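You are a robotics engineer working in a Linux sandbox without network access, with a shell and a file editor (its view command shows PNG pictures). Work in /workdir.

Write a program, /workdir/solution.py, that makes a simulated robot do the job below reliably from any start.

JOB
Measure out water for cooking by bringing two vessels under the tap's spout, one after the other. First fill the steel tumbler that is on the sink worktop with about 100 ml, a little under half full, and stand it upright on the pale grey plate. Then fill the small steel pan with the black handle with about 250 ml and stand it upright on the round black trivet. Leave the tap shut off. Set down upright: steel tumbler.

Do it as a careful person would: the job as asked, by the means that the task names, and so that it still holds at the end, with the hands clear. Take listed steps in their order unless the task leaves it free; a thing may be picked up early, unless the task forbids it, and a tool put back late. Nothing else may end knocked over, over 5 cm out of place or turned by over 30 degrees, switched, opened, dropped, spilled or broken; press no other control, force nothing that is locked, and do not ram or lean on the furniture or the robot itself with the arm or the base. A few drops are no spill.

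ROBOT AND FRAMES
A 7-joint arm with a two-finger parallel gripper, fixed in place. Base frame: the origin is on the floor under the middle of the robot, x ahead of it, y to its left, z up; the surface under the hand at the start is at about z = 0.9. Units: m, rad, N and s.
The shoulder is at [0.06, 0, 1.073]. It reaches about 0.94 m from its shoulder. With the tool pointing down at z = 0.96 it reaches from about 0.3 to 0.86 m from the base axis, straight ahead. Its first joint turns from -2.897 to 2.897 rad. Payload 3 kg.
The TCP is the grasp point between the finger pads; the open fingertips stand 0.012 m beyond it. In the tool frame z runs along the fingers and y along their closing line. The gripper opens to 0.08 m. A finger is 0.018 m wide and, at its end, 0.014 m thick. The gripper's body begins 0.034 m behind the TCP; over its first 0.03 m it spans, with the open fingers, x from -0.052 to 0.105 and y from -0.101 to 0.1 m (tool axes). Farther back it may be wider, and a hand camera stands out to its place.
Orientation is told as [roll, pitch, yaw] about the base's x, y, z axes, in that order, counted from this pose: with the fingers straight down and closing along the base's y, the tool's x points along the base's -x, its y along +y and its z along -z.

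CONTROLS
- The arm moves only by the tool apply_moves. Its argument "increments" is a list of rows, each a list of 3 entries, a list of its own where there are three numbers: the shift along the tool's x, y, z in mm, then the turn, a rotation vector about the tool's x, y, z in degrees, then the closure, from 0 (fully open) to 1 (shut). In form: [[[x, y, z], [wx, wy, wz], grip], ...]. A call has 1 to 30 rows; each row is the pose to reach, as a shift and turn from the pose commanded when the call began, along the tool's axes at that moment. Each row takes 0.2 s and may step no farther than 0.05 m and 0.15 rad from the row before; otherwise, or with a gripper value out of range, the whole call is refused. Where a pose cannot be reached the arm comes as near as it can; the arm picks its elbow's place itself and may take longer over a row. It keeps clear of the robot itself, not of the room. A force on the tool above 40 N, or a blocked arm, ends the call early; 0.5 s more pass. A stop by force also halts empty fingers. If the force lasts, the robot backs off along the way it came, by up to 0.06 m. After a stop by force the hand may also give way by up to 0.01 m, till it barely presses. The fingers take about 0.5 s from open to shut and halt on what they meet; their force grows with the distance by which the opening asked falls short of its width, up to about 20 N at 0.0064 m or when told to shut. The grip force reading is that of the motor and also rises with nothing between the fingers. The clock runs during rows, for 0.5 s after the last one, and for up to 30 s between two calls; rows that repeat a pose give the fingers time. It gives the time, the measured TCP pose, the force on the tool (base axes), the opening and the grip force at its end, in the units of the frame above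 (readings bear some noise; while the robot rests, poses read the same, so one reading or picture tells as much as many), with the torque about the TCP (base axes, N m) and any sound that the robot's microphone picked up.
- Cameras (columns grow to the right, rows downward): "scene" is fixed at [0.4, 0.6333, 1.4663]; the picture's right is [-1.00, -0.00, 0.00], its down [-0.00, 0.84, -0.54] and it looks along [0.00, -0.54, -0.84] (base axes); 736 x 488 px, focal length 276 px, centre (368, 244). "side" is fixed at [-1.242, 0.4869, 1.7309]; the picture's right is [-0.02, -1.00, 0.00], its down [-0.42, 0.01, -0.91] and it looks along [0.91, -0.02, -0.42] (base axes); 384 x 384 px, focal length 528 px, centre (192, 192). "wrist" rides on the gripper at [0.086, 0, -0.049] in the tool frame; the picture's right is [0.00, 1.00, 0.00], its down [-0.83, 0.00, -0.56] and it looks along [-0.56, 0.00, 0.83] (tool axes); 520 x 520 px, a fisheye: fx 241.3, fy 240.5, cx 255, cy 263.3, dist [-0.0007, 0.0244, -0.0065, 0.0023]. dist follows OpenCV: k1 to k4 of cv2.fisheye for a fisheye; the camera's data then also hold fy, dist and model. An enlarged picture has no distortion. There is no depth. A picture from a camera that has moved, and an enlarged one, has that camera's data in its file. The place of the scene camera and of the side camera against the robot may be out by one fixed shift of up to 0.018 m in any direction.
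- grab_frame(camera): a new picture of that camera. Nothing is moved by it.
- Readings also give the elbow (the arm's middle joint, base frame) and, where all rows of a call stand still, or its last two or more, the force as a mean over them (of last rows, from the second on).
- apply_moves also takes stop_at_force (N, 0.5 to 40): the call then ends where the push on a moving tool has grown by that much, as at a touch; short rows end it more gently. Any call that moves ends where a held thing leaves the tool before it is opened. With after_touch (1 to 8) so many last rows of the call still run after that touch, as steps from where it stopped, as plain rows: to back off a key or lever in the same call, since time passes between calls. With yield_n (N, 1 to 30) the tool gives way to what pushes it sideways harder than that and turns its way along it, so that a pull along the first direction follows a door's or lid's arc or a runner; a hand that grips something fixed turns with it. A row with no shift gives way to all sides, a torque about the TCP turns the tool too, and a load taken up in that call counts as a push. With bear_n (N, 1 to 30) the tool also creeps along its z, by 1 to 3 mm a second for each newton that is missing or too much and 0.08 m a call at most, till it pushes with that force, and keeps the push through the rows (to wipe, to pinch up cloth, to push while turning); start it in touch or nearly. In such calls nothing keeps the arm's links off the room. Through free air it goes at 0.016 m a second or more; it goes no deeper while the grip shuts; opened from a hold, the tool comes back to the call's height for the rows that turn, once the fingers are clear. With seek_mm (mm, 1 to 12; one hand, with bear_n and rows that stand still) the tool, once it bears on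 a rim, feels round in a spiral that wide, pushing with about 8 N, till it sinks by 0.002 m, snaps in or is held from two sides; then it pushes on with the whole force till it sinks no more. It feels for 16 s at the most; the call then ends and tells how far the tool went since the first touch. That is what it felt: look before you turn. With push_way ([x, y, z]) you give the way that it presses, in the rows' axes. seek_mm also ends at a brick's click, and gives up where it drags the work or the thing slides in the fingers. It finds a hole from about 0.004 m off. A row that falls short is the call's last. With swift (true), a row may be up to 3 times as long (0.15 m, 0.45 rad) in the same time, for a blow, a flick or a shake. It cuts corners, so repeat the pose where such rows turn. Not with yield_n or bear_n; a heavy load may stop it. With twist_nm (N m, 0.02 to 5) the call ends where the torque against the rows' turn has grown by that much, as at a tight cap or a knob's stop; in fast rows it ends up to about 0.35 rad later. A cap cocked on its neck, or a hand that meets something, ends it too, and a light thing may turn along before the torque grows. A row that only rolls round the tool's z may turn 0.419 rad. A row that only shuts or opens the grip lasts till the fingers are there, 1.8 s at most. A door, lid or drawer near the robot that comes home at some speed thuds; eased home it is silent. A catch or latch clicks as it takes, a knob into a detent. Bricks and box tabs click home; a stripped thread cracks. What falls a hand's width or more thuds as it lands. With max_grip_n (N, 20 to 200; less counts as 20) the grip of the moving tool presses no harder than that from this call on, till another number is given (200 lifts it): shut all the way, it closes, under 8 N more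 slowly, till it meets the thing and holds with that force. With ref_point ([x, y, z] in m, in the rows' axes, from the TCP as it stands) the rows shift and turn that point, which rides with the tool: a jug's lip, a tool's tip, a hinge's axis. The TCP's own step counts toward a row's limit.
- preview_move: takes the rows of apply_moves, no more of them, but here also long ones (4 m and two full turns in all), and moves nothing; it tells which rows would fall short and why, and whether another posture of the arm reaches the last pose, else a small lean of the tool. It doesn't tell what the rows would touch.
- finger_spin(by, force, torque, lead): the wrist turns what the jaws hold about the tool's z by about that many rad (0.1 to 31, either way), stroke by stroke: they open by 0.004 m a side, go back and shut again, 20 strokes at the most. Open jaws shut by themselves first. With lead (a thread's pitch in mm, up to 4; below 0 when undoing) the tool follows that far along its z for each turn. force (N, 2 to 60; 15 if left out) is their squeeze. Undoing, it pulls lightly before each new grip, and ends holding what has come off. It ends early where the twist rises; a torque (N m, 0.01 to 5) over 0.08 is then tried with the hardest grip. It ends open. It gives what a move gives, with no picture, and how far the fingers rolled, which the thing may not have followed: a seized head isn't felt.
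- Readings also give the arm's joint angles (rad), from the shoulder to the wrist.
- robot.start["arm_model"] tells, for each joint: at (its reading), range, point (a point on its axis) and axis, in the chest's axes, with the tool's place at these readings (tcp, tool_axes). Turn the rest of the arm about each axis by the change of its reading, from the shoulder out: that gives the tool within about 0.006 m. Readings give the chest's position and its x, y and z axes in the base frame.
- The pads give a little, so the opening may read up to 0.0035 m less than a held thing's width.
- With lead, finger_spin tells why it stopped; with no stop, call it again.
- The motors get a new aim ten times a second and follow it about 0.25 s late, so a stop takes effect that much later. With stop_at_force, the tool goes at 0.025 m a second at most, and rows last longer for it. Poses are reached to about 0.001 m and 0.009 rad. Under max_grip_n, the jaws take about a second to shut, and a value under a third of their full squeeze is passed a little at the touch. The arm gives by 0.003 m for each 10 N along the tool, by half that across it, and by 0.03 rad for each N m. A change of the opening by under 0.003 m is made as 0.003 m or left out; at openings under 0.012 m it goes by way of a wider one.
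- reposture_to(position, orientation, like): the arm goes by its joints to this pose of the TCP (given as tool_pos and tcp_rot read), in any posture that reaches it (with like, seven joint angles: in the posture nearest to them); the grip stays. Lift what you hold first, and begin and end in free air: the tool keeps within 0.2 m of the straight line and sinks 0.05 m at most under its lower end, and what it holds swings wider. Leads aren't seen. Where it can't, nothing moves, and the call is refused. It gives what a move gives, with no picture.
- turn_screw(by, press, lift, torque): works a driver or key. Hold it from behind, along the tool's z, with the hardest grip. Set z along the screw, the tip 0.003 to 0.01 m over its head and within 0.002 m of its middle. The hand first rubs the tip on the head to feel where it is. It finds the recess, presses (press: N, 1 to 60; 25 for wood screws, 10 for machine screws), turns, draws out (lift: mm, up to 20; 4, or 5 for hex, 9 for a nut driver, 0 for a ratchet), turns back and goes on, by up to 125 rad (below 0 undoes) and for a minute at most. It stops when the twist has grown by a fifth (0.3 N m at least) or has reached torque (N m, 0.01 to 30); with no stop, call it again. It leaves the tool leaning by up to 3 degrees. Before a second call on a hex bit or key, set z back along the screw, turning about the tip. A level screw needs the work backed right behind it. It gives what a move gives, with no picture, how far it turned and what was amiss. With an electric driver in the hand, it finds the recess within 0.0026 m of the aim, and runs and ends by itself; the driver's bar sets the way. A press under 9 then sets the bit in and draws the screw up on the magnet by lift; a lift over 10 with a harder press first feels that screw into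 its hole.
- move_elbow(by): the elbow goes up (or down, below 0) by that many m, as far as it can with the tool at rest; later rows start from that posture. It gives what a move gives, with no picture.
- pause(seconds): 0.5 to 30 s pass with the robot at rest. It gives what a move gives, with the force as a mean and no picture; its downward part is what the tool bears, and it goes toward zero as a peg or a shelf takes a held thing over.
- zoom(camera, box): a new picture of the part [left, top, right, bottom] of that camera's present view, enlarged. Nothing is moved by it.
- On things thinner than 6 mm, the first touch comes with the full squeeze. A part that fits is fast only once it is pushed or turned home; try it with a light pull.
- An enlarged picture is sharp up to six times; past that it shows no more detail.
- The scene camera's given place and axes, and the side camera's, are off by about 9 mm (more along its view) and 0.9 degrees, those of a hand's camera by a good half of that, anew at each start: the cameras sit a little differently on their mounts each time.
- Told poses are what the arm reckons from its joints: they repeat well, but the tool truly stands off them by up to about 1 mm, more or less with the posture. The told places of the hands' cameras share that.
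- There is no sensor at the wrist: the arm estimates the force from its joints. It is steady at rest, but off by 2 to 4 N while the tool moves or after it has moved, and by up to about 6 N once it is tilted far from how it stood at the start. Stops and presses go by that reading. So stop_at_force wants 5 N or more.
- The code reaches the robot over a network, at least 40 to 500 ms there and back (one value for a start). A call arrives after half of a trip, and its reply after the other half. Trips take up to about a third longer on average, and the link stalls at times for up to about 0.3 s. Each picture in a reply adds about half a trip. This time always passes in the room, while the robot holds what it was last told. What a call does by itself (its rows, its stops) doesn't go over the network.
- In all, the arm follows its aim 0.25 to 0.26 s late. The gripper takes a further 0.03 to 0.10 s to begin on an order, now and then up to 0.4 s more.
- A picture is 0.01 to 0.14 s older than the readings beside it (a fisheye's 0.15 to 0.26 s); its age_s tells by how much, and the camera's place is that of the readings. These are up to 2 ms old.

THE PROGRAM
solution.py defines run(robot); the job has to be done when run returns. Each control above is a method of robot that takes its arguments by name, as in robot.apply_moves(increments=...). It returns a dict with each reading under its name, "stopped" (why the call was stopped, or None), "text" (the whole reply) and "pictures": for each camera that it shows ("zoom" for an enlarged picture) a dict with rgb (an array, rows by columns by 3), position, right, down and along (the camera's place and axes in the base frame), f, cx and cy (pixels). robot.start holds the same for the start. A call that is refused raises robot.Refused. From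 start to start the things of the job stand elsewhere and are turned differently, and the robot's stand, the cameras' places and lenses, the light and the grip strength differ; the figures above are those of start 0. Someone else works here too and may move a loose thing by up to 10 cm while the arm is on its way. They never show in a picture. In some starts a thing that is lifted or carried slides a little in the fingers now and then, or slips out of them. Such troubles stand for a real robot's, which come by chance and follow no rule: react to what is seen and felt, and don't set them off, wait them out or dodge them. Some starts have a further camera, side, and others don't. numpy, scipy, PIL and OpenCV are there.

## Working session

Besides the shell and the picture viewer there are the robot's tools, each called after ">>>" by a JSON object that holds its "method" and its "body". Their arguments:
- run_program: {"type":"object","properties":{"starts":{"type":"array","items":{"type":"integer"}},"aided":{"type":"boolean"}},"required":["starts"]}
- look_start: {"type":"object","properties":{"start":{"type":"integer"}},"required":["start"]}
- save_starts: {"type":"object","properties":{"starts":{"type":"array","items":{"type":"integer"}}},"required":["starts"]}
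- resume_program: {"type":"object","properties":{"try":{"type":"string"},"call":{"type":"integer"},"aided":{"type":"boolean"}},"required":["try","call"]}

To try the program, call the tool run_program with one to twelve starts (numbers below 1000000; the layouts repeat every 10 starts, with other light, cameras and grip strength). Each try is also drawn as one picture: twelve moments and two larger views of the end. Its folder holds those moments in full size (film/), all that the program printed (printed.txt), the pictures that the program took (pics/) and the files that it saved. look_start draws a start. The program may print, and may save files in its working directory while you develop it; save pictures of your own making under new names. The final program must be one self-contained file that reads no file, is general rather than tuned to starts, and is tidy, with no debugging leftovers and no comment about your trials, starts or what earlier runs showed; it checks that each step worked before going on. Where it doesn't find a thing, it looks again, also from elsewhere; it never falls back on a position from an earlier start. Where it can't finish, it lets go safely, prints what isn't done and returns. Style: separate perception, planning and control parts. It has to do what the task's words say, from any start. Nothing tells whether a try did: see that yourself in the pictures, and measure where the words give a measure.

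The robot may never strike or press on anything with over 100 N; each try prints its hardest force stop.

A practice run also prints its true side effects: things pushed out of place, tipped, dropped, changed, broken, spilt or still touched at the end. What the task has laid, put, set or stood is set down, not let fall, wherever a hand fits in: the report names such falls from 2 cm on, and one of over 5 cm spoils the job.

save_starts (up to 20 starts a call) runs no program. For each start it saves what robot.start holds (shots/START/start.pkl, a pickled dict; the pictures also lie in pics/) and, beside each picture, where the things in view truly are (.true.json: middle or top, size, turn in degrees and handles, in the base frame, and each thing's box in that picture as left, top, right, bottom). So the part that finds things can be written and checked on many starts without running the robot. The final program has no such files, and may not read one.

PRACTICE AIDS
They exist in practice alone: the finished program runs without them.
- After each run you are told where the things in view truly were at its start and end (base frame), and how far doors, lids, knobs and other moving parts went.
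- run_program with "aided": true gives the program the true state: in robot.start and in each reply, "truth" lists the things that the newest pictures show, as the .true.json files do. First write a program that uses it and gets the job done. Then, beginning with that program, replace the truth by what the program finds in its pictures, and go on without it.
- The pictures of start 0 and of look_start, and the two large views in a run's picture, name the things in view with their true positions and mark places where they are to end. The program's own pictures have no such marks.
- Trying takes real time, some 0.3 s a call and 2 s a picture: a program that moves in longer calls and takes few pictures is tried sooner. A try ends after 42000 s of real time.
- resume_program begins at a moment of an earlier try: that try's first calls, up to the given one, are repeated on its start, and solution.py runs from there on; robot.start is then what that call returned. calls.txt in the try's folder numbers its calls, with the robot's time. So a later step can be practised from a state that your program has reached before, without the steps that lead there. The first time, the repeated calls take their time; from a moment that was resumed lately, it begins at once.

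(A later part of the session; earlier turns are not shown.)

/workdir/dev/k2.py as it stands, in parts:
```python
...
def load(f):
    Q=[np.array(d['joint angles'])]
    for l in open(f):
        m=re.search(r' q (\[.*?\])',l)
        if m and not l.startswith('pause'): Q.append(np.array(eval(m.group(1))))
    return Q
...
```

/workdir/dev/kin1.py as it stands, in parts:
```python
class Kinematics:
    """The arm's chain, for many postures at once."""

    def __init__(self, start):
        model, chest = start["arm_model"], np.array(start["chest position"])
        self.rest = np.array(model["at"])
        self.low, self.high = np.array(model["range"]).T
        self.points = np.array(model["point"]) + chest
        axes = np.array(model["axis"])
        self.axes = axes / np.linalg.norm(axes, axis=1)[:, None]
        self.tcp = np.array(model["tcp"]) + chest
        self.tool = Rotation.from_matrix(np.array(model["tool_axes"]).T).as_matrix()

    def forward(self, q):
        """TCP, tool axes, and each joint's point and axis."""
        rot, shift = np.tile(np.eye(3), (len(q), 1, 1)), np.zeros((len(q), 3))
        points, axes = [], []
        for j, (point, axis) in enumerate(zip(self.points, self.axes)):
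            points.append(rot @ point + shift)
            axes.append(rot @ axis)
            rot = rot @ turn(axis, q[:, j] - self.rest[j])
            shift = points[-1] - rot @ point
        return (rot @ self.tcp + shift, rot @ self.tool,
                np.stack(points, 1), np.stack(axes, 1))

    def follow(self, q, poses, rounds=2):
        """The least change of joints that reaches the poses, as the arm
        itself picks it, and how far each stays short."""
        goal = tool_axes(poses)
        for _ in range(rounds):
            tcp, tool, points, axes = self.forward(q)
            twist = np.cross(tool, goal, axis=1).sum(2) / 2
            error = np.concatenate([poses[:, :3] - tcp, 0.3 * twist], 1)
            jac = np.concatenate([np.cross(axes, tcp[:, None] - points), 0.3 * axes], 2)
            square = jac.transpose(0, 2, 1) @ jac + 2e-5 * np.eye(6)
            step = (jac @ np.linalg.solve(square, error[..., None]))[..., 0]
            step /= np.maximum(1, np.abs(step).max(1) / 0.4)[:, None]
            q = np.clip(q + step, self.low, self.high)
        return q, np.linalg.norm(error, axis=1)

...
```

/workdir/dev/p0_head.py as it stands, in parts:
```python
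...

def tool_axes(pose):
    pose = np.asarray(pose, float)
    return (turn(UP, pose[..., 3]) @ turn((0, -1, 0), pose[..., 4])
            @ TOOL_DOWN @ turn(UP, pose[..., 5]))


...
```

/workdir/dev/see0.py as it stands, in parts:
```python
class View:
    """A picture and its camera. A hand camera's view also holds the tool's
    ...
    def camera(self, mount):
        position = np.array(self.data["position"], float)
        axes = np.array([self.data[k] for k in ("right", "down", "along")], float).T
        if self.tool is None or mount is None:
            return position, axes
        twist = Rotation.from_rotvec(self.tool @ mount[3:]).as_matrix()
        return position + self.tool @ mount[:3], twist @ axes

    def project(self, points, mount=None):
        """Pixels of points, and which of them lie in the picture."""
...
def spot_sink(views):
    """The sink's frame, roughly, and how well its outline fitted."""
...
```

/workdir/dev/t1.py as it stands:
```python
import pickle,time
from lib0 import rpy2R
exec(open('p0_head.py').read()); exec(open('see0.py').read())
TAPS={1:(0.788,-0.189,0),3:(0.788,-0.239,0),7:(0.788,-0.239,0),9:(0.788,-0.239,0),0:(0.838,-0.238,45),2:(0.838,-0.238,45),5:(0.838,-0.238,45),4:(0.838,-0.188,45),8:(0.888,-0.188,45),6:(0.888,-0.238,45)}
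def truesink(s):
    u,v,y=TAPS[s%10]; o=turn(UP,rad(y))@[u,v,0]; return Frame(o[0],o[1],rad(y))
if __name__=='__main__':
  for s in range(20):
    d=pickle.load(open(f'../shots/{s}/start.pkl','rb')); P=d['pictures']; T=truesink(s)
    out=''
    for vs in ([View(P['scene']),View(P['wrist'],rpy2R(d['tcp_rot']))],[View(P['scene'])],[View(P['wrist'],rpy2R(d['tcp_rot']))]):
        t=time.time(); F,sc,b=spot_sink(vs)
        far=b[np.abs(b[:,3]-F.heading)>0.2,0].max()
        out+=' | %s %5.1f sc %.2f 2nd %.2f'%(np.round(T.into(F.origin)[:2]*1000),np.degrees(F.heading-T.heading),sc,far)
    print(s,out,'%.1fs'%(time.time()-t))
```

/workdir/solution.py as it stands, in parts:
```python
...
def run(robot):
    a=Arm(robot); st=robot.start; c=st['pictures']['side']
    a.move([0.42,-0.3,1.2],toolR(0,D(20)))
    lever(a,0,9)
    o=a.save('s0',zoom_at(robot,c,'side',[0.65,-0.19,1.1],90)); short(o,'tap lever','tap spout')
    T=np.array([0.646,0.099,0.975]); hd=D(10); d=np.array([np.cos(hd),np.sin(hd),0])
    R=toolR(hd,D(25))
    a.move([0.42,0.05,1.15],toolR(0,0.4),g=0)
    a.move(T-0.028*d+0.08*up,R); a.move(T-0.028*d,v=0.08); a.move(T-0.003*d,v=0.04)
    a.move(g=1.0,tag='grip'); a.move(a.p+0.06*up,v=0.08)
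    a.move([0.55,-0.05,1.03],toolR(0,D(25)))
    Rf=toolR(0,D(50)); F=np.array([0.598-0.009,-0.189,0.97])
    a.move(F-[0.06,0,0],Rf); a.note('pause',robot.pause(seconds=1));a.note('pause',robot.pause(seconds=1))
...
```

```bash
mkdir -p /workdir/src; cd /workdir/src
cat > a_head.py <<'E'
"""Measure water from the tap into a tumbler and a pan.

The tap is opened to a thin stream. Each vessel is held under it, weighed by
the arm while it fills, and stood on its place. Then the tap is shut.

Parts: geometry, the things' shapes, perception, planning, control, the job.
A pose is [x, y, z, yaw, lean]: the hand is turned by yaw about the vertical,
and its fingers lean from straight down toward that heading.
"""
from dataclasses import dataclass, field, replace

import cv2
import numpy as np
from scipy.optimize import least_squares
from scipy.spatial.transform import Rotation


class Trouble(Exception):
    """A step of the job cannot be done."""


class Dropped(Trouble):
    """The vessel has left the fingers."""


# ---------------------------------------------------------------- geometry

rad = np.radians
UP = np.array([0.0, 0.0, 1.0])
TOOL_DOWN = np.diag([-1.0, 1.0, -1.0])


def turn(axis, angle):
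    """Rotation matrices about a unit axis, for one angle or many."""
    x, y, z = axis
    k = np.array([[0, -z, y], [z, 0, -x], [-y, x, 0]], float)
    angle = np.asarray(angle, float)[..., None, None]
    return np.eye(3) + np.sin(angle) * k + (1 - np.cos(angle)) * (k @ k)


def wrap(angle):
    return (angle + np.pi) % (2 * np.pi) - np.pi


def level(heading):
    """The level unit vector of a heading."""
    heading = np.asarray(heading, float)
    return np.stack([np.cos(heading), np.sin(heading), 0 * heading], -1)


def length(vectors):
    return np.linalg.norm(vectors, axis=-1)


def shifted(poses, by):
    return poses + np.r_[by, 0, 0]


def tool_axes(poses):
    poses = np.asarray(poses, float)
    return turn(UP, poses[..., 3]) @ turn((0, -1, 0), poses[..., 4]) @ TOOL_DOWN


class Frame:
    """A level frame: an origin on the floor and a heading."""

    def __init__(self, x, y, heading):
        self.origin = np.array([x, y, 0.0])
        self.heading = heading
        self.axes = turn(UP, heading)

    def out(self, points):
        return np.asarray(points, float) @ self.axes.T + self.origin

    def into(self, points):
        return (np.asarray(points, float) - self.origin) @ self.axes

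    def pose(self, point, yaw, lean):
        """The pose at a point of this frame, with its angles in degrees."""
        return np.r_[self.out(point), self.heading + rad(yaw), rad(lean)]

E
cat > b_shapes.py <<'E'

# ------------------------------------------------------- the things' shapes

# The sink's frame has its origin under the tap's column, x toward the back
# wall and y to the left. A box is (low corner, high corner, corner radius).
TOP = 0.9
BACK_WALL, FRONT_EDGE, SIDE_WALL = 0.057, -0.548, -0.303
FLANGE = ((-0.458, -0.243), (0.04, 0.243), 0.015)
BASIN = ((-0.422, -0.205), (-0.06, 0.205), 0.04)
BASIN_FLOOR = 0.72
OUTLET = np.array([-0.19, 0.0, 1.11])
SPOUT = [(0, 0, TOP)] + [(0.095 * (np.cos(a) - 1), 0, 1.162 + 0.095 * np.sin(a))
                         for a in np.linspace(0, np.pi, 7)] + [(-0.19, 0, 1.118)]
LEVER_HUB = np.array([0.0, -0.065, 0.952])
LEVER_ARM = 0.086                # from the hub to where the lever is held
LEVER_WIDTH = 0.012
TOWEL_RAIL = ((0.0, 0.33, 1.44), (0.0, 0.69, 1.44))
ROBOT_POLE = ((-0.169, 0.179, 0.7), (-0.169, 0.179, 1.55), (0.0, 0.2, 1.55))


@dataclass
class Thing:
    """A round thing on the worktop. Heights count from its foot; its frame
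    heads the way from its handle, if it has one, to its middle."""
    name: str
    radius: float
    height: float
    rings: tuple = ()            # (radius, height) of its circular edges
    floor: float = 0.0           # height at which other things stand on it
    handle: tuple = ()           # (reach, height, half width) along the handle
    foot: float = TOP
    frame: Frame = field(default=None)

    @property
    def place(self):
        return self.frame.origin + self.foot * UP


TUMBLER = Thing("steel tumbler", 0.038, 0.094, ((0.038, 0.093), (0.032, 0.092)))
PAN = Thing("pan", 0.072, 0.072, ((0.069, 0.071), (0.063, 0.069)),
            handle=((0.095, 0.067, 0.012), (0.205, 0.088, 0.015)))
PLATE = Thing("plate", 0.098, 0.022, ((0.098, 0.021),), floor=0.005)
TRIVET = Thing("trivet", 0.09, 0.018, ((0.09, 0.018),), floor=0.018)

E
cat > d_plan.py <<'E'

# ---------------------------------------------------------------- planning

# Spheres (x, y, z, radius) in the tool's frame round the hand and its camera.
HAND_SPHERES = (
    [(0, 0, z, 0.052) for z in (-0.245, -0.2, -0.16)]
    + [(0, 0, -0.125, 0.048), (-0.012, -0.065, -0.122, 0.026), (0.012, -0.065, -0.122, 0.026)]
    + [(0, y, z, r) for y in np.linspace(-0.082, 0.082, 7)
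       for z, r in ((-0.054, 0.023), (-0.082, 0.028))]
    + [(-0.036, 0, -0.07, 0.022), (-0.036, 0, -0.09, 0.022)]
    + [(0.05, 0, -0.088, 0.014), (0.07, 0, -0.076, 0.014), (0.093, 0, -0.06, 0.021)])


class Kinematics:
    """The arm's chain, for many postures at once."""

    def __init__(self, start):
        model, chest = start["arm_model"], np.array(start["chest position"])
        self.rest = np.array(model["at"])
        self.low, self.high = np.array(model["range"]).T
        self.points = np.array(model["point"]) + chest
        self.axes = np.array(model["axis"]) / length(model["axis"])[:, None]
        self.tcp = np.array(model["tcp"]) + chest
        self.tool = Rotation.from_matrix(np.array(model["tool_axes"]).T).as_matrix()

    def forward(self, q):
        """TCP, tool axes, and each joint's point and axis."""
        rot, shift = np.tile(np.eye(3), (len(q), 1, 1)), np.zeros((len(q), 3))
        points, axes = [], []
        for j, (point, axis) in enumerate(zip(self.points, self.axes)):
            points.append(rot @ point + shift)
            axes.append(rot @ axis)
            rot = rot @ turn(axis, q[:, j] - self.rest[j])
            shift = points[-1] - rot @ point
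        return (rot @ self.tcp + shift, rot @ self.tool,
                np.stack(points, 1), np.stack(axes, 1))

    def follow(self, q, poses):
        """The least change of joints that reaches the poses, as the arm
        itself picks it, and how far each stays short."""
        goal = tool_axes(poses)
        for _ in range(3):
            tcp, tool, points, axes = self.forward(q)
            twist = np.cross(tool, goal, axis=1).sum(2) / 2
            error = np.concatenate([poses[:, :3] - tcp, 0.3 * twist], 1)
            jac = np.concatenate([np.cross(axes, tcp[:, None] - points), 0.3 * axes], 2)
            square = jac.transpose(0, 2, 1) @ jac + 2e-5 * np.eye(6)
            step = (jac @ np.linalg.solve(square, error[..., None]))[..., 0]
            step /= np.maximum(1, np.abs(step).max(1) / 0.4)[:, None]
            q = np.clip(q + step, self.low, self.high)
        return q, length(error)

    def spheres(self, q, on_tool):
        """Centres and radii of spheres round the elbow, forearm and wrist,
        followed by those that ride on the tool."""
        tcp, tool, points, axes = self.forward(q)
        wrist, along, across = points[:, 4], axes[:, 4], axes[:, 5]
        motor = tcp - 0.207 * tool[:, :, 2]
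        links = [(points[:, 3], 0.09), (points[:, 2], 0.075), ((wrist + motor) / 2, 0.054)]
        links += [(wrist - back * along + side * across, r) for back, side, r in (
            (0.3, 0, 0.065), (0.22, 0, 0.063), (0.17, 0.045, 0.05), (0.115, 0.08, 0.042),
            (0.06, 0.085, 0.045), (0, 0.08, 0.056), (0, 0.04, 0.056), (0, -0.005, 0.056))]
        centres = np.concatenate([np.stack([c for c, _ in links], 1),
                                  tcp[:, None] + on_tool[:, :3] @ tool.transpose(0, 2, 1)], 1)
        return centres, np.r_[[r for _, r in links], on_tool[:, 3]]


def finger_spheres(opening):
    return [(0, side * (opening / 2 + y), z, 0.01) for side in (-1, 1)
            for y, z in ((0.007, 0.003), (0.012, -0.012), (0.017, -0.026))]


def load_spheres(vessel, pose):
    """Spheres in the tool's frame round a vessel that is held at this pose."""
    if vessel.handle:
        spheres = [(*(0.036 * level(a) + 0.036 * UP), 0.039) for a in rad(np.arange(0, 360, 45))]
        spheres += [(-reach, 0, z, r) for reach, z, r in np.linspace(*vessel.handle, 5)]
    else:
        spheres = [(0, 0, 0.03, 0.035), (0, 0, 0.066, 0.04)]
    spheres = np.array(spheres)
    centres = vessel.frame.out(spheres[:, :3]) + vessel.foot * UP
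    return np.c_[(centres - pose[:3]) @ tool_axes(pose), spheres[:, 3]]


class Room:
    """What there is to keep clear of: walls, worktop, rods and round things."""

    def __init__(self, sink, things, without=()):
        self.sink = sink
        self.things = [thing for thing in things if thing.name not in without]
        chains = {
            "spout": (sink.out(SPOUT), 0.014),
            "column": (sink.out([(0, 0, TOP), (0, 0, 0.975)]), 0.025),
            "hub": (sink.out([(0, 0, LEVER_HUB[2]), LEVER_HUB]), 0.018),
            "lever": (sink.out([LEVER_HUB, LEVER_HUB + 0.1 * UP]), 0.015),
            "stream": (sink.out([OUTLET, OUTLET - 0.4 * UP]), 0.005),
            "rail": (sink.out(TOWEL_RAIL), 0.02),
            "pole": (np.array(ROBOT_POLE), 0.03)}
        for thing in self.things:
            if thing.handle:
                ends = [(-reach, 0, thing.foot + z) for reach, z, _ in thing.handle]
                chains[thing.name] = (thing.frame.out(ends), thing.handle[-1][2])
        rods = [(a, b - a, r) for name, (chain, r) in chains.items() if name not in without
                for a, b in zip(chain, chain[1:])]
        self.starts, self.spans, self.radii = map(np.array, zip(*rods))

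    def distances(self, points):
        """Each point's distance to the surfaces, the rods and the things."""
        u, v, z = np.moveaxis(self.sink.into(points), -1, 0)
        (u0, v0), (u1, v1), _ = BASIN
        inside = np.maximum(np.minimum.reduce([u - u0, u1 - u, v - v0, v1 - v]), 0)
        top = np.where(inside > 0, np.hypot(inside, np.maximum(z - TOP, 0)), z - TOP)
        surfaces = np.minimum.reduce([top, z - BASIN_FLOOR, BACK_WALL - u, v - SIDE_WALL])
        along = points @ self.spans.T - (self.starts * self.spans).sum(1)
        share = np.clip(along / length(self.spans) ** 2, 0, 1)
        square = ((points ** 2).sum(-1)[..., None] - 2 * points @ self.starts.T
                  + length(self.starts) ** 2
                  - 2 * share * along + (share * length(self.spans)) ** 2)
        rods = (np.sqrt(np.maximum(square, 0)) - self.radii).min(-1)
        things = np.ones_like(z)
        for thing in self.things:
            out = length(points[..., :2] - thing.place[:2]) - thing.radius
            up = z - thing.foot - thing.height
            things = np.minimum(things, np.where((out > 0) & (up > 0), np.hypot(out, up),
                                                 np.maximum(out, up)))
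        return np.stack([surfaces, rods, things])


class Planner:
    """Picks among ways of doing a step, and bends the route that leads there,
    by playing the arm's motion through."""

    ROUTE_STEPS, LEG_STEPS = 24, 3

    def __init__(self, kinematics):
        self.kinematics = kinematics
        self.random = np.random.default_rng(0)

    def routes(self, here, goals, bends):
        t = np.linspace(0, 1, self.ROUTE_STEPS + 1)[1:, None]
        return (here + t * (goals[:, None] - here)
                + 3 * t * (1 - t) * ((1 - t) * bends[:, :1] + t * bends[:, 1:]))

    def play(self, q, paths, room, hand, load):
        """The joints at the end, the cost and the least clearance of paths."""
        kin, on_tool = self.kinematics, np.concatenate([hand, load])
        cost, least = np.zeros(len(q)), np.ones(len(q))
        for poses in paths.swapaxes(0, 1):
            before = q
            q, short = kin.follow(q, poses)
            centres, radii = kin.spheres(q, on_tool)
            gaps = room.distances(centres) - radii
            margins = np.minimum(q - kin.low, kin.high - q)
            travel = length(q - before)
            cost += (np.exp(-np.maximum(gaps, -0.05) / 0.012).sum((0, 2))
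                     + 2 * np.exp(-margins / 0.07).sum(1) + travel + 2 * travel ** 2 + 500 * short)
            least = np.minimum(least, gaps[..., :len(radii) - len(load)].min((0, 2)))
            least[short > 0.003] = -1
        return q, cost, least

    def best(self, q, here, options, rooms, hand, load):
        """The route to the first pose of the best option, and that option.
        The first room holds for the route, the second for the option."""
        options = np.array(options)
        options[..., 3] += (here[3] + wrap(options[:, :1, 3] - here[3]) - options[:, :1, 3])
        unwound = options.copy()
        unwound[..., 3] -= 2 * np.pi * np.sign(options[:, :1, 3] - here[3])
        options = np.concatenate([options, unwound[np.abs(options[:, 0, 3] - here[3]) > 1.2]])
        spread = np.array([0.08, 0.08, 0.06, 0.25, 0.0 if len(load) else 0.25])
        inward = -level(np.arctan2(here[1], here[0]))
        seeds = [np.r_[by, 0, 0] for by in (0 * UP, 0.12 * UP, 0.06 * UP + 0.15 * inward)]
        picks = np.repeat(np.arange(len(options)), len(seeds))
        bends = np.tile(np.array(seeds)[:, None], (len(options), 2, 1))
        for scale in (1.0, 0.8, 0.5, 0.3):
            routes = self.routes(here, options[picks, 0], bends)
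            ends, cost, least = self.play(np.tile(q, (len(picks), 1)), routes, rooms[0], hand, load)
            if options.shape[1] > 1:
                legs = [np.linspace(a, b, self.LEG_STEPS + 1)[1:] for a, b in
                        zip(options[picks].swapaxes(0, 1), options[picks].swapaxes(0, 1)[1:])]
                ends, more, less = self.play(ends, np.concatenate(legs).swapaxes(0, 1),
                                             rooms[1], hand, load)
                cost, least = cost + 2 * more, np.minimum(least, less)
            cost += 3 * np.minimum(np.abs(ends[:, 2]), 1.5) ** 2 + 100 * (least < 0)
            order = np.argsort(cost)
            first, route, option = order[0], routes[order[0]], options[picks[order[0]]]
            kept = np.repeat(order[:10], 12)
            noise = self.random.normal(size=(10, 12, 2, 5)) * spread * scale
            noise[:, 0] = 0
            picks, bends = picks[kept], bends[kept] + noise.reshape(-1, 2, 5)
        print('   plan cost %.1f clear %.3f' % (cost[first], least[first]), np.round(option[-1, :3], 3), np.round(np.degrees(option[-1, 3:])), np.round(ends[first], 2))  # DEV
        if least[first] < 0:
            raise Trouble("no clear way for the arm")
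        return route, option


def lever_grips(sink, angle):
    """Ways to take the lever: from the front and right, under the spout's arch."""
    point = LEVER_HUB + LEVER_ARM * np.array([-np.sin(angle), 0, np.cos(angle)])
    grips = [sink.pose(point, yaw, lean) for yaw in (25, 30, 35, 40) for lean in (65, 70, 75, 80)]
    return [[shifted(grip, -0.06 * tool_axes(grip)[:, 2]), grip] for grip in grips]


def vessel_grips(vessel):
    """Ways to take a vessel, from a hover over it. The pan is taken by the
    root of its handle, which then bears on the back of the hand; the tumbler
    from the side, under its lip."""
    if vessel.handle:
        grip = vessel.frame.pose((-0.1, 0, vessel.foot + 0.063), 180, -22)
        return [[shifted(grip, 0.11 * UP), shifted(grip, 0.03 * UP), grip]]
    options = []
    for yaw in np.arctan2(vessel.place[1], vessel.place[0]) + rad(np.arange(-90, 91, 10)):
        grip = np.r_[vessel.place + 0.075 * UP - 0.003 * level(yaw), yaw, rad(25)]
        behind = shifted(grip, -0.025 * level(yaw))
        options.append([shifted(behind, 0.1 * UP), behind, grip])
    return options


def fill_poses(sink, vessel):
    """Ways to bring a held vessel under the outlet: beside it, then under it."""
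    options = []
    for heading in np.arange(-60, 61, 10):
        ahead = level(rad(heading))
        for height in (0.94, 0.97):
            if vessel.handle:
                point, yaw, lean = OUTLET - 0.12 * ahead, heading + 180, -28
            else:
                point, yaw, lean = OUTLET - 0.011 * ahead, heading, 50
            under = sink.pose((*point[:2], height), yaw, lean)
            back = 0.085 if vessel.handle else 0.06
            options.append([shifted(under, -back * sink.axes @ ahead), under])
    return options


def stand_poses(vessel, support):
    """Ways to stand a held vessel on the middle of its support, from a hover."""
    options = []
    for heading in np.arctan2(support.place[1], support.place[0]) + rad(np.arange(-120, 121, 10)):
        stood = replace(vessel, frame=Frame(*support.place[:2], heading),
                        foot=support.foot + support.floor)
        if vessel.handle:
            pose = stood.frame.pose((-0.1, 0, stood.foot + 0.063), 180, -24)
        else:
            pose = stood.frame.pose((-0.003, 0, stood.foot + 0.075), 0, 25)
        options.append([shifted(pose, 0.05 * UP), pose])
    return options

E
cat > e_control.py <<'E'

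# ----------------------------------------------------------------- control

class Arm:
    """Moves the tool and keeps the latest readings."""

    ROW_TIME, MOST_ROWS = 0.2, 30

    def __init__(self, robot):
        self.robot = robot
        self.read(robot.start)
        self.pose = np.r_[self.position, robot.start["tcp_rot"][2], 0.0]
        self.closure = float(np.clip(1 - self.opening / 0.08, 0, 1))
        self.aim = self.position, self.axes

    def read(self, reply):
        self.position = np.array(reply["tool_pos"], float)
        self.axes = Rotation.from_euler("xyz", reply["tcp_rot"]).as_matrix() @ TOOL_DOWN
        self.q = np.array(reply["joint angles"], float)
        self.force = np.array(reply["wrist_force"], float)
        self.opening, self.time = reply["grip_width"], reply["time_s"]
        return reply

    def send(self, positions, axes, **how):
        """Run rows through these places of the tool. Tells why they stopped."""
        origin, basis = self.aim
        shifts = (positions - origin) @ basis * 1000
        turns = Rotation.from_matrix(basis.T @ axes).as_rotvec(degrees=True)
        rows = [[s.tolist(), t.tolist(), self.closure] for s, t in zip(shifts, turns)]
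        stopped = self.read(self.robot.apply_moves(increments=rows, **how))["stopped"]
        self.aim = (self.position, self.axes) if stopped else (positions[-1], axes[-1])
        return stopped

    def move(self, path, speed=0.2, **how):
        """Go through the poses, easing in and out. Tells whether it got there."""
        path = np.concatenate([[self.pose], np.reshape(path, (-1, 5))])
        steps = np.diff(path, axis=0)
        times = np.maximum(length(steps[:, :3]) / speed, length(steps[:, 3:]) / 0.6)
        times = np.r_[0, np.cumsum(times + 1e-6)]
        calls = int(np.ceil(times[-1] / self.ROW_TIME / (self.MOST_ROWS - 2)))
        for begin in np.arange(calls) * times[-1] / calls:
            count = int(np.ceil(times[-1] / calls / self.ROW_TIME)) + 2
            ramp = np.minimum(np.minimum(np.arange(count) + 1, count - np.arange(count)), 3)
            when = begin + np.cumsum(ramp) / ramp.sum() * times[-1] / calls
            poses = np.stack([np.interp(when, times, part) for part in path.T], 1)
            stopped = self.send(poses[:, :3], tool_axes(poses), **how)
            misses = (length(poses[:, :3] - self.position)
                      + 0.1 * length(length(tool_axes(poses) - self.axes)))
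            self.aim = self.position, self.axes
            if stopped or misses[-1] > 0.012:
                self.pose = np.r_[self.position, poses[misses.argmin(), 3:]]
                return False
            self.pose = poses[-1]
        return True

    def grip(self, opening):
        """Set the fingers, and tell the opening that they come to."""
        self.closure = 1 - opening / 0.08
        self.send(self.aim[0][None], self.aim[1][None])
        return self.opening

    def swing(self, hub, axis, angle):
        """Turn the tool's aim slowly about a line."""
        count = int(abs(angle) / 0.025) + 1
        turns = turn(axis, np.linspace(0, angle, count + 1)[1:])
        self.send(hub + turns @ (self.aim[0] - hub), turns @ self.aim[1])

    def relax(self):
        """Take the place where the tool stands as its pose."""
        self.pose = np.r_[self.position, self.pose[3:]]

    def wait(self, seconds):
        self.read(self.robot.pause(seconds=seconds))

    def picture(self):
        reply = self.read(self.robot.grab_frame(camera="wrist"))
        return View(reply["pictures"]["wrist"], self.axes)

E
```

```text
(no output)
```

```bash
cd /workdir/src
cat > spy.py <<'E'

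import pickle, time as _time


class Spy:
    """Development wrapper: logs calls and saves pictures."""
    def __init__(self, robot):
        self.robot, self.start, self.Refused = robot, robot.start, robot.Refused
        self.truth, self.n, self.t0, self.tag = {}, 0, _time.time(), ''
        self.note('start', robot.start, {})

    def note(self, name, o, kw):
        extra = {k: v for k, v in kw.items() if k != 'increments'}
        print('  #%d %s t %.1f (%.0fs) p %s r %s F %s T %s w %s %s q %s %s %s' % (
            self.n, name[:5], o['time_s'], _time.time() - self.t0, o['tool_pos'], o['tcp_rot'], o['wrist_force'], o['ft_torque'], o['grip_width'],
            o['finger_force'], np.round(o['joint angles'], 2).tolist(), extra or '', o.get('stopped') or ''))
        for line in o['text'].split('\n'):
            if any(w in line for w in ('sound', 'hear', 'short', 'thud', 'micro')): print('      TEXT', line)
        for t in o.get('truth') or []:
            old = self.truth.get(t['name'])
            self.truth[t['name']] = t
            if old and (np.abs(np.subtract(old['centre'], t['centre'])).max() > 0.0025 or abs(old.get('now', 0) - t.get('now', 0)) > 0.05 or abs(old.get('tilt', 0) - t.get('tilt', 0)) > 1):
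                from scipy.spatial.transform import Rotation as R
                axes = R.from_euler('xyz', o['tcp_rot']).as_matrix() @ TOOL_DOWN
                print('      TRUE', t['name'], t['centre'], 'tilt', t.get('tilt'), 'yaw', t.get('yaw'), 'now', t.get('now'), 'in tool', np.round((np.array(t['centre']) - o['tool_pos']) @ axes, 3))
        if o.get('pictures'):
            pickle.dump(dict(o, tag=self.tag, known=dict(self.truth)), open('p%03d.pkl' % self.n, 'wb'))
        self.n += 1

    def __getattr__(self, name):
        def call(**kw):
            o = getattr(self.robot, name)(**kw)
            self.note(name, o, kw)
            return o
        return call

E
cat > stub.py <<'E'

TRUE_NAMES = {"steel tumbler": "steel tumbler", "pan": "milk pan", "plate": "side plate", "trivet": "trivet"}


def true_thing(truth, shape):
    t = truth[TRUE_NAMES[shape.name]]
    c = np.array(t["centre"])
    heading = 0.0
    if shape.handle:
        heading = rad(t["yaw"]) + np.pi
        c = np.array(t["handles"][0]) + 0.16 * level(heading)
    return replace(shape, frame=Frame(c[0], c[1], heading), foot=t["foot_top_z"][0])


def true_sink(truth):
    t = truth.get("tap spout")
    d = np.subtract(t["pivot"], t["handles"][0])
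    return Frame(t["pivot"][0], t["pivot"][1], round(np.arctan2(d[1], d[0]) / rad(45)) * rad(45))


SURVEY = [((-0.36, 0.25, 1.22), 90, 0), ((-0.38, 0.42, 1.2), 0, 0), ((-0.36, 0.28, 1.22), -80, 0), ((-0.42, 0.06, 1.18), -10, 15)]


class Job:
    def __init__(self, robot):
        self.robot = robot
        self.arm = Arm(robot)
        self.planner = Planner(Kinematics(robot.start))
        self.things, self.load = {}, np.zeros((0, 4))
        self.sink = spot_sink([View(robot.start["pictures"]["wrist"], self.arm.axes)])[0]
        self.lever = 0.0
        self.clutter()

    def clutter(self):
        for name, (u, v), r, h in (("bottle", (0, 0.4), 0.04, 0.225), ("mixer", (-0.11, 0.89), 0.11, 0.39), ("sponge", (0, 0.29), 0.05, 0.035)):
            self.things[name] = Thing(name, r, h, frame=Frame(*self.sink.out((u, v, 0))[:2], 0))

    def go(self, options, without=(), speed=0.2):
        hand = np.array(HAND_SPHERES + finger_spheres(self.arm.opening))
        for _ in range(3):
            rooms = [Room(self.sink, self.things.values(), names) for names in ((), without)]
            route, option = self.planner.best(self.arm.q, self.arm.pose, options, rooms, hand, self.load)
            if self.arm.move(route, speed):
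                return option
        raise Trouble("the arm was held up on its way")

    def look(self, tag):
        self.robot.tag = tag
        print(tag)
        view = self.arm.picture()
        for shape in (TUMBLER, PAN, PLATE, TRIVET):
            if TRUE_NAMES[shape.name] in self.robot.truth and shape.name != getattr(self, 'held', None):
                self.things[shape.name] = true_thing(self.robot.truth, shape)
        return view

    def zoom(self, view, point, half, tag):
        self.robot.tag = tag
        x, y = np.clip(view.project(point)[0], half, 519 - half).astype(int).tolist()
        self.robot.zoom(camera="wrist", box=[x - half, y - half, x + half, y + half])

    def survey(self):
        for i, spec in enumerate(SURVEY):
            self.go([[self.sink.pose(*spec)]])
            view = self.look('survey%d' % i)
        self.sink = true_sink(self.robot.truth)
        self.clutter()
        self.look_at_stream('dry')

    def look_at_stream(self, tag):
        self.go([[self.sink.pose(*SURVEY[-1])]])
        view = self.look('stream_' + tag)
        for _ in range(2 if tag == 'wet' else 1):
            self.zoom(view, self.sink.out(OUTLET - 0.18 * UP), 70, 'zstream_' + tag)

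    def lever_angle(self):
        u, _, z = self.sink.into(self.arm.position) - LEVER_HUB
        return np.arctan2(-u, z)

    def turn_lever(self, goal):
        arm = self.arm
        arm.grip(0.04)
        hover, grip = self.go(lever_grips(self.sink, self.lever), without=("lever", "hub"))
        self.look('lever')
        arm.move(grip, 0.05, stop_at_force=10)
        self.look('levergrip')
        arm.grip(0.0)
        hub, axis = self.sink.out(LEVER_HUB), -self.sink.axes[:, 1]
        zero = self.lever_angle() - self.lever
        asked = self.lever
        for _ in range(5):
            miss = goal - self.lever
            if abs(miss) < rad(0.4) or abs(asked - self.lever) > rad(5.5):
                break
            arm.swing(hub, axis, miss)
            asked += miss
            self.lever = self.lever_angle() - zero
            print('lever asked %.1f is %.1f' % (np.degrees(asked), np.degrees(self.lever)))
        arm.swing(hub, axis, (self.lever - asked) * 0.7)
        arm.grip(0.04)
        arm.relax()
        arm.move(shifted(arm.pose, hover[:3] - grip[:3]), 0.1)
        self.look('leverafter')

    def pick(self, name):
        arm = self.arm
        arm.grip(0.056 if name == "pan" else 0.08)
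        for _ in range(3):
            before = self.things[name].place
            option = self.go(vessel_grips(self.things[name]), without=(name,))
            self.look('hover_' + name)
            if length(self.things[name].place - before) < 0.003:
                break
        arm.move(option[1], 0.1)
        self.look('near_' + name)
        arm.move(option[2], 0.05, stop_at_force=10)
        arm.grip(0.0)
        self.look('gripped_' + name)
        vessel = self.things.pop(name)
        self.held = name
        self.load = load_spheres(vessel, arm.pose)
        arm.move(shifted(arm.pose, 0.04 * UP), 0.05)
        self.look('lifted_' + name)
        return vessel

    def fill(self, vessel, amount):
        arm = self.arm
        beside, under = self.go(fill_poses(self.sink, vessel), without=("stream",), speed=0.15)
        self.look('beside_' + vessel.name)
        arm.move(under, 0.15)
        began, samples = arm.time - 0.55, []
        while True:
            arm.wait(0.5)
            samples.append((arm.time, -arm.force[2]))
            if len(samples) < 4:
                continue
            t, f = np.array(samples).T
            flow = np.polyfit(t, f, 1)[0] / 0.00981
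            trip = np.median(np.diff(t)) - 1.0
            left = amount / max(flow, 0.1) - (arm.time - began) - trip - 0.65
            if left < trip + 1.0 or arm.time - began > 90:
                break
        print('flow %.2f left %.2f' % (flow, left))
        _time.sleep(min(max(left, 0), 3))
        arm.move(beside, 0.15)
        print('in stream %.2f' % (arm.time - 0.55 - began))
        self.look('filled_' + vessel.name)

    def stand(self, vessel, support):
        arm = self.arm
        for _ in range(3):
            before = self.things[support].place
            hover, pose = self.go(stand_poses(vessel, self.things[support]), without=(support,), speed=0.15)
            self.robot.tag = 'scene_over_' + support
            self.robot.grab_frame(camera='scene')
            self.look('over_' + support)
            if length(self.things[support].place - before) < 0.003:
                break
        arm.move(shifted(pose, 0.02 * UP), 0.08)
        arm.move(shifted(pose, -0.015 * UP), 0.02, stop_at_force=7)
        arm.grip(0.056 if vessel.handle else 0.08)
        self.load, self.held = np.zeros((0, 4)), None
        back = shifted(arm.pose, 0.03 * UP if vessel.handle else -0.025 * level(arm.pose[3]))
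        arm.move([back, shifted(back, 0.1 * UP)], 0.1)
        self.look('stood_' + vessel.name)
        c = self.things[vessel.name].place
        self.go([[np.r_[c + 0.18 * UP + 0.075 * level(yaw), yaw, 0]] for yaw in rad(np.arange(0, 360, 30))])
        view = self.look('level_' + vessel.name)
        self.zoom(view, c + 0.06 * UP, 110 if vessel.handle else 80, 'zlevel_' + vessel.name)


def run(robot):
    job = Job(Spy(robot))
    job.survey()
    job.turn_lever(rad(6.5))
    job.look_at_stream('wet')
    for name, amount, support in (("steel tumbler", 100, "plate"), ("pan", 250, "trivet")):
        vessel = job.pick(name)
        job.fill(vessel, amount)
        job.stand(vessel, support)
    job.turn_lever(rad(-1.5))
    job.look_at_stream('shut')
E
cat > ../dev/fake.py <<'E'
# kinematic stand-in for the robot, for checking the planning only
import sys,pickle,json,glob,os,time,numpy as np
from scipy.spatial.transform import Rotation
src=open('/workdir/solution.py').read()
ns={}; exec(src,ns)
from t1 import truesink
class Fake:
    Refused=Exception
    def __init__(s,n):
        s.start=pickle.load(open(f'/workdir/shots/{n}/start.pkl','rb')); s.K=ns['Kinematics'](s.start)
        s.q=np.array([s.start['joint angles']]); s.p=np.array(s.start['tool_pos']); s.R=Rotation.from_euler('xyz',s.start['tcp_rot']).as_matrix()@ns['TOOL_DOWN']
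        s.T={}
        for f in glob.glob(f'/workdir/shots/{n}/pics/*.true.json'):
            for t in json.load(open(f))['things']: s.T[t['name']]=t
        F=truesink(n); s.T['tap spout']=dict(name='tap spout',centre=[0,0,0],pivot=F.out([0,0,1]),handles=[F.out([-0.19,0,1])])
        s.t=0; s.w=0.08; s.f=0; s.g=0
    def reply(s,**k):
        p,R,_,_=s.K.forward(s.q)
        return dict(time_s=s.t,tool_pos=np.round(p[0],4).tolist(),tcp_rot=np.round(Rotation.from_matrix(R[0]@ns['TOOL_DOWN']).as_euler('xyz'),3).tolist(),wrist_force=[0,0,-0.07*s.t],ft_torque=[0,0,0],grip_width=s.w,finger_force=0,stopped=None,text='',truth=list(s.T.values()),**{'joint angles':s.q[0]},**k)
    def apply_moves(s,increments,**k):
        assert len(increments)<=30
        lp,lR=s.p,s.R
        for sh,w,g in increments:
            p=s.p+s.R@np.array(sh)/1000; R=s.R@Rotation.from_rotvec(w,degrees=True).as_matrix()
            assert np.linalg.norm(p-lp)<=0.05 and Rotation.from_matrix(lR.T@R).magnitude()<=0.15
            lp,lR=p,R
            old=ns['tool_axes']; ns['tool_axes']=lambda _:R[None]
            s.q,e=s.K.follow(s.q,np.r_[p,0,0][None]); ns['tool_axes']=old
            s.t+=0.2; s.w=0.08*(1-g)
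        s.p,s.R=p,R; s.t+=0.8
        return s.reply()
    def pause(s,seconds): s.t+=seconds+0.8; return s.reply()
    def grab_frame(s,camera): s.t+=0.4; return s.reply(pictures={camera:s.start['pictures'][camera]})
    def zoom(s,**k): return s.reply()
if __name__=='__main__':
    os.makedirs('/tmp/fk',exist_ok=True); os.chdir('/tmp/fk')
    for n in map(int,sys.argv[1:]):
        print('=====',n); r=Fake(n); t=time.time()
        try: ns['run'](r)
        except ns['Trouble'] as e: print('TROUBLE',e)
        print('robot time',r.t,'cpu',time.time()-t)
E
cat a_head.py b_shapes.py ../dev/see0.py d_plan.py e_control.py spy.py stub.py > ../solution.py; cd ../dev; python3 fake.py 1 7 8 | grep -v '^  #'
```

```text
===== 1Traceback (most recent call last):
  File "/workdir/dev/fake.py", line 39, in <module>
    try: ns['run'](r)
         ~~~~~~~~~^^^
  File "<string>", line 772, in run
  File "<string>", line 662, in survey
  File "<string>", line 641, in go
  File "<string>", line 428, in best
ValueError: operands could not be broadcast together with shapes (72,2,5) (120,2,5) 
```

```bash
cd /workdir/src; python3 - <<'E'
s=open('d_plan.py').read()
s=s.replace("""            kept = np.repeat(order[:10], 12)
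            noise = self.random.normal(size=(10, 12, 2, 5)) * spread * scale
            noise[:, 0] = 0
            picks, bends = picks[kept], bends[kept] + noise.reshape(-1, 2, 5)
""","""            kept = np.resize(order[:10], 120)
            picks, bends = picks[kept], bends[kept]
            bends[10:] += self.random.normal(size=(110, 2, 5)) * spread * scale
""")
open('d_plan.py','w').write(s)
E
cat a_head.py b_shapes.py ../dev/see0.py d_plan.py e_control.py spy.py stub.py > ../solution.py; cd ../dev; python3 fake.py 1 7 8 | grep -v '^  #'
```

```text
===== 1
   plan cost 1.4 clear 0.061 [0.426 0.058 1.22 ] [90.  0.] [-0.01 -0.6   0.13  2.26  0.07  1.48 -1.49]
survey0
   plan cost 3.4 clear 0.051 [0.406 0.228 1.2  ] [0. 0.] [-0.12 -0.56  0.55  2.2   0.28  1.44  0.32]
survey1
   plan cost 3.3 clear 0.007 [0.426 0.088 1.22 ] [-80.   0.] [-0.42 -0.66  0.47  2.23  0.28  1.52  1.34]
survey2
   plan cost 5.7 clear 0.013 [ 0.366 -0.132  1.18 ] [-10.  15.] [-0.25 -0.91 -0.14  2.62 -0.07  1.17 -0.16]
survey3
   plan cost 2.4 clear 0.018 [ 0.368 -0.129  1.18 ] [-10.  15.] [-0.23 -0.91 -0.15  2.62 -0.08  1.17 -0.14]
stream_dry
   plan cost 12.5 clear 0.008 [ 0.788 -0.254  1.038] [40. 65.] [-0.19  0.66 -0.44  1.49  1.56  1.22 -1.99]
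lever
levergrip
lever asked 6.5 is 6.5
leverafter
   plan cost 6.5 clear 0.016 [ 0.368 -0.129  1.18 ] [-10.  15.] [-0.23 -0.91 -0.14  2.62 -0.08  1.17 -0.14]
stream_wet
   plan cost 6.0 clear 0.030 [0.646 0.096 0.975] [99. 25.] [ 0.21  0.28 -0.17  1.97  0.57  1.02 -2.01]
hover_steel tumbler
near_steel tumbler
gripped_steel tumbler
lifted_steel tumbler
   plan cost 6.3 clear 0.025 [ 0.59  -0.196  0.94 ] [40. 50.] [ 0.07  0.26 -0.61  2.25  1.41  0.96 -2.27]
beside_steel tumbler
flow 7.14 left 0.81
in stream 13.50
filled_steel tumbler
   plan cost 13.1 clear 0.010 [0.597 0.33  0.98 ] [ 9. 25.] [ 0.31  0.23  0.24  2.15 -0.55  0.41  0.85]
over_plate
stood_steel tumbler
   plan cost 1.4 clear 0.062 [0.684 0.034 1.08 ] [-60.   0.] [-0.04  0.23  0.1   1.75 -0.02  1.17  1.12]
level_steel tumbler
   plan cost 13.9 clear 0.050 [0.4   0.14  0.963] [180. -22.] [ 0.72 -0.51 -0.44  2.95 -0.87  0.42 -2.08]
hover_pan
near_pan
gripped_pan
lifted_pan
   plan cost 5.1 clear 0.047 [ 0.538 -0.085  0.97 ] [120. -28.] [ 0.4  -0.12 -0.52  2.54 -0.9   0.58 -1.49]
beside_pan
flow 7.14 left 1.04
in stream 34.30
filled_pan
   plan cost 7.2 clear 0.057 [0.278 0.41  0.981] [166. -24.] [ 1.03 -0.13  0.16  2.5  -0.57  0.8  -1.3 ]
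over_trivet
stood_pan
   plan cost 1.0 clear 0.085 [0.462 0.205 1.08 ] [120.   0.] [ 0.78 -0.31 -0.29  2.37 -0.1   1.07 -1.54]
level_pan
   plan cost 14.6 clear 0.014 [ 0.778 -0.254  1.037] [25. 80.] [ 0.09  0.65 -0.72  1.74  2.11  1.23 -2.17]
lever
levergrip
lever asked -1.5 is -1.5
leverafter
   plan cost 7.8 clear 0.018 [ 0.368 -0.129  1.18 ] [-10.  15.] [-0.2  -0.91 -0.17  2.62 -0.1   1.17 -0.12]
stream_shut
robot time 196.39999999999958 cpu 10.76785397529602
===== 7
   plan cost 1.4 clear 0.090 [0.447 0.009 1.22 ] [90.  0.] [ 0.14 -0.54 -0.09  2.22 -0.04  1.46 -1.5 ]
survey0
   plan cost 2.6 clear 0.080 [0.427 0.179 1.2  ] [0. 0.] [ 0.02 -0.51  0.34  2.22  0.17  1.41  0.3 ]
survey1
   plan cost 1.7 clear 0.038 [0.447 0.039 1.22 ] [-80.   0.] [-0.32 -0.57  0.32  2.21  0.17  1.48  1.33]
survey2
   plan cost 3.0 clear 0.024 [ 0.387 -0.181  1.18 ] [-10.  15.] [-0.23 -0.78 -0.25  2.53 -0.12  1.11 -0.22]
survey3
   plan cost 1.9 clear 0.017 [ 0.368 -0.179  1.18 ] [-10.  15.] [-0.24 -0.84 -0.25  2.57 -0.13  1.14 -0.22]
stream_dry
   plan cost 13.3 clear 0.018 [ 0.788 -0.304  1.038] [30. 80.] [-0.04  0.8  -0.74  1.54  2.06  1.39 -2.08]
lever
levergrip
lever asked 6.5 is 6.5
leverafter
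   plan cost 8.6 clear 0.012 [ 0.368 -0.179  1.18 ] [-10.  15.] [-0.25 -0.84 -0.24  2.57 -0.12  1.14 -0.23]
stream_wet
   plan cost 25.7 clear 0.002 [0.691 0.104 0.975] [29. 25.] [ 0.21  0.25 -0.04  2.14  0.42  0.36 -0.69]
hover_steel tumbler
near_steel tumbler
gripped_steel tumbler
lifted_steel tumbler
   plan cost 8.3 clear 0.023 [ 0.587 -0.237  0.94 ] [-10.  50.] [-0.1   0.21 -0.28  2.25  2.33  0.25 -2.43]
beside_steel tumbler
flow 7.14 left 0.81
in stream 13.50
filled_steel tumbler
   plan cost 8.6 clear 0.049 [0.579 0.338 0.98 ] [101.  25.] [ 0.28  0.27  0.23  2.02  0.51  0.79 -1.61]
over_plate
stood_steel tumbler
   plan cost 1.4 clear 0.043 [0.629 0.142 1.08 ] [150.   0.] [ 0.14  0.11  0.11  1.91 -0.01  1.13 -2.36]
level_steel tumbler
   plan cost 4.2 clear 0.050 [0.515 0.091 0.963] [  5. -22.] [0.06 0.11 0.12 2.18 0.03 1.24 0.09]
hover_pan
near_pan
gripped_pan
lifted_pan
   plan cost 4.0 clear 0.049 [ 0.494 -0.299  0.97 ] [-150.  -28.] [-0.41  0.04 -0.28  2.35  0.75  0.72  1.36]
beside_pan
flow 7.14 left 1.04
in stream 34.30
filled_pan
   plan cost 8.1 clear 0.061 [0.411 0.31  0.981] [-42. -24.] [ 0.21 -0.05  0.38  2.38  0.52  0.99  1.  ]
over_trivet
stood_pan
   plan cost 0.9 clear 0.076 [0.453 0.017 1.08 ] [-60.   0.] [-0.12 -0.49  0.15  2.53  0.08  1.09  1.02]
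level_pan
   plan cost 10.9 clear 0.021 [ 0.778 -0.304  1.037] [30. 75.] [-0.39  0.63 -0.24  1.55  1.71  1.12 -2.11]
lever
levergrip
lever asked -1.5 is -1.5
leverafter
   plan cost 7.0 clear 0.019 [ 0.368 -0.179  1.18 ] [-10.  15.] [-0.24 -0.84 -0.26  2.57 -0.14  1.14 -0.22]
stream_shut
robot time 192.19999999999942 cpu 10.548686027526855
===== 8
   plan cost 2.3 clear 0.074 [0.332 0.431 1.22 ] [134.   0.] [ 0.8  -0.17  0.19  1.87  0.03  1.43 -1.36]
survey0
   plan cost 2.8 clear 0.046 [0.2   0.539 1.2  ] [44.  0.] [ 0.99 -0.02  0.32  1.76  0.01  1.4   0.54]
survey1
   plan cost 1.6 clear 0.049 [0.312 0.452 1.22 ] [-36.   0.] [ 0.84 -0.14  0.21  1.85  0.03  1.44  1.67]
survey2
   plan cost 2.2 clear 0.070 [0.421 0.252 1.18 ] [34. 15.] [ 0.82 -0.54 -0.18  2.39 -0.13  1.03  0.12]
survey3
   plan cost 0.2 clear 0.159 [0.421 0.24  1.18 ] [35. 15.] [ 0.82 -0.57 -0.19  2.41 -0.13  1.03  0.08]
stream_dry
   plan cost 10.7 clear 0.016 [0.807 0.449 1.038] [80. 75.] [ 0.52  0.94 -0.2   1.05  1.68  1.01 -1.89]
lever
levergrip
lever asked 6.5 is 6.5
leverafter
   plan cost 5.8 clear 0.027 [0.421 0.24  1.18 ] [35. 15.] [ 0.42 -0.56  0.14  2.41  0.11  1.03 -0.11]
stream_wet
   plan cost 5.7 clear 0.030 [0.45  0.643 0.975] [95. 25.] [ 0.79  0.59  0.25  1.62  0.24  0.63 -0.86]
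hover_steel tumbler
near_steel tumbler
gripped_steel tumbler
lifted_steel tumbler
   plan cost 5.3 clear 0.035 [0.624 0.35  0.94 ] [75. 50.] [ 0.47  0.39  0.03  2.01  1.48  0.59 -2.07]
beside_steel tumbler
flow 7.14 left 0.81
in stream 13.50
filled_steel tumbler
   plan cost 8.7 clear 0.025 [0.261 0.725 0.98 ] [90. 25.] [ 1.01  0.56  0.32  1.68 -0.06  0.5  -0.28]
over_plate
stood_steel tumbler
   plan cost 3.1 clear 0.043 [0.515 0.608 1.08 ] [-30.   0.] [ 0.95  0.79 -0.04  0.87  0.03  1.49  1.44]
level_steel tumbler
   plan cost 8.4 clear 0.050 [0.254 0.452 0.963] [225. -22.] [ 1.01 -0.09  0.14  2.61 -0.44  0.29 -2.38]
hover_pan
near_pan
gripped_pan
lifted_pan
   plan cost 3.1 clear 0.049 [0.507 0.371 0.97 ] [175. -28.] [ 0.64  0.13  0.08  2.27 -0.78  0.52 -1.69]
beside_pan
flow 7.14 left 1.04
in stream 34.30
filled_pan
   plan cost 8.0 clear 0.068 [0.018 0.51  0.981] [268. -24.] [ 1.49 -0.09  0.16  2.6  -0.14  0.22 -2.9 ]
over_trivet
stood_pan
   plan cost 1.0 clear 0.070 [0.288 0.458 1.08 ] [240.   0.] [ 1.27 -0.11 -0.15  2.18 -0.02  1.08 -3.06]
level_pan
   plan cost 8.9 clear 0.021 [0.8   0.442 1.037] [80. 70.] [ 0.62  0.91 -0.37  1.1   1.69  1.05 -1.84]
lever
levergrip
lever asked -1.5 is -1.5
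leverafter
   plan cost 6.1 clear 0.024 [0.421 0.24  1.18 ] [35. 15.] [ 0.64 -0.55 -0.05  2.41 -0.02  1.03 -0.  ]
stream_shut
robot time 195.99999999999957 cpu 10.847864389419556
```

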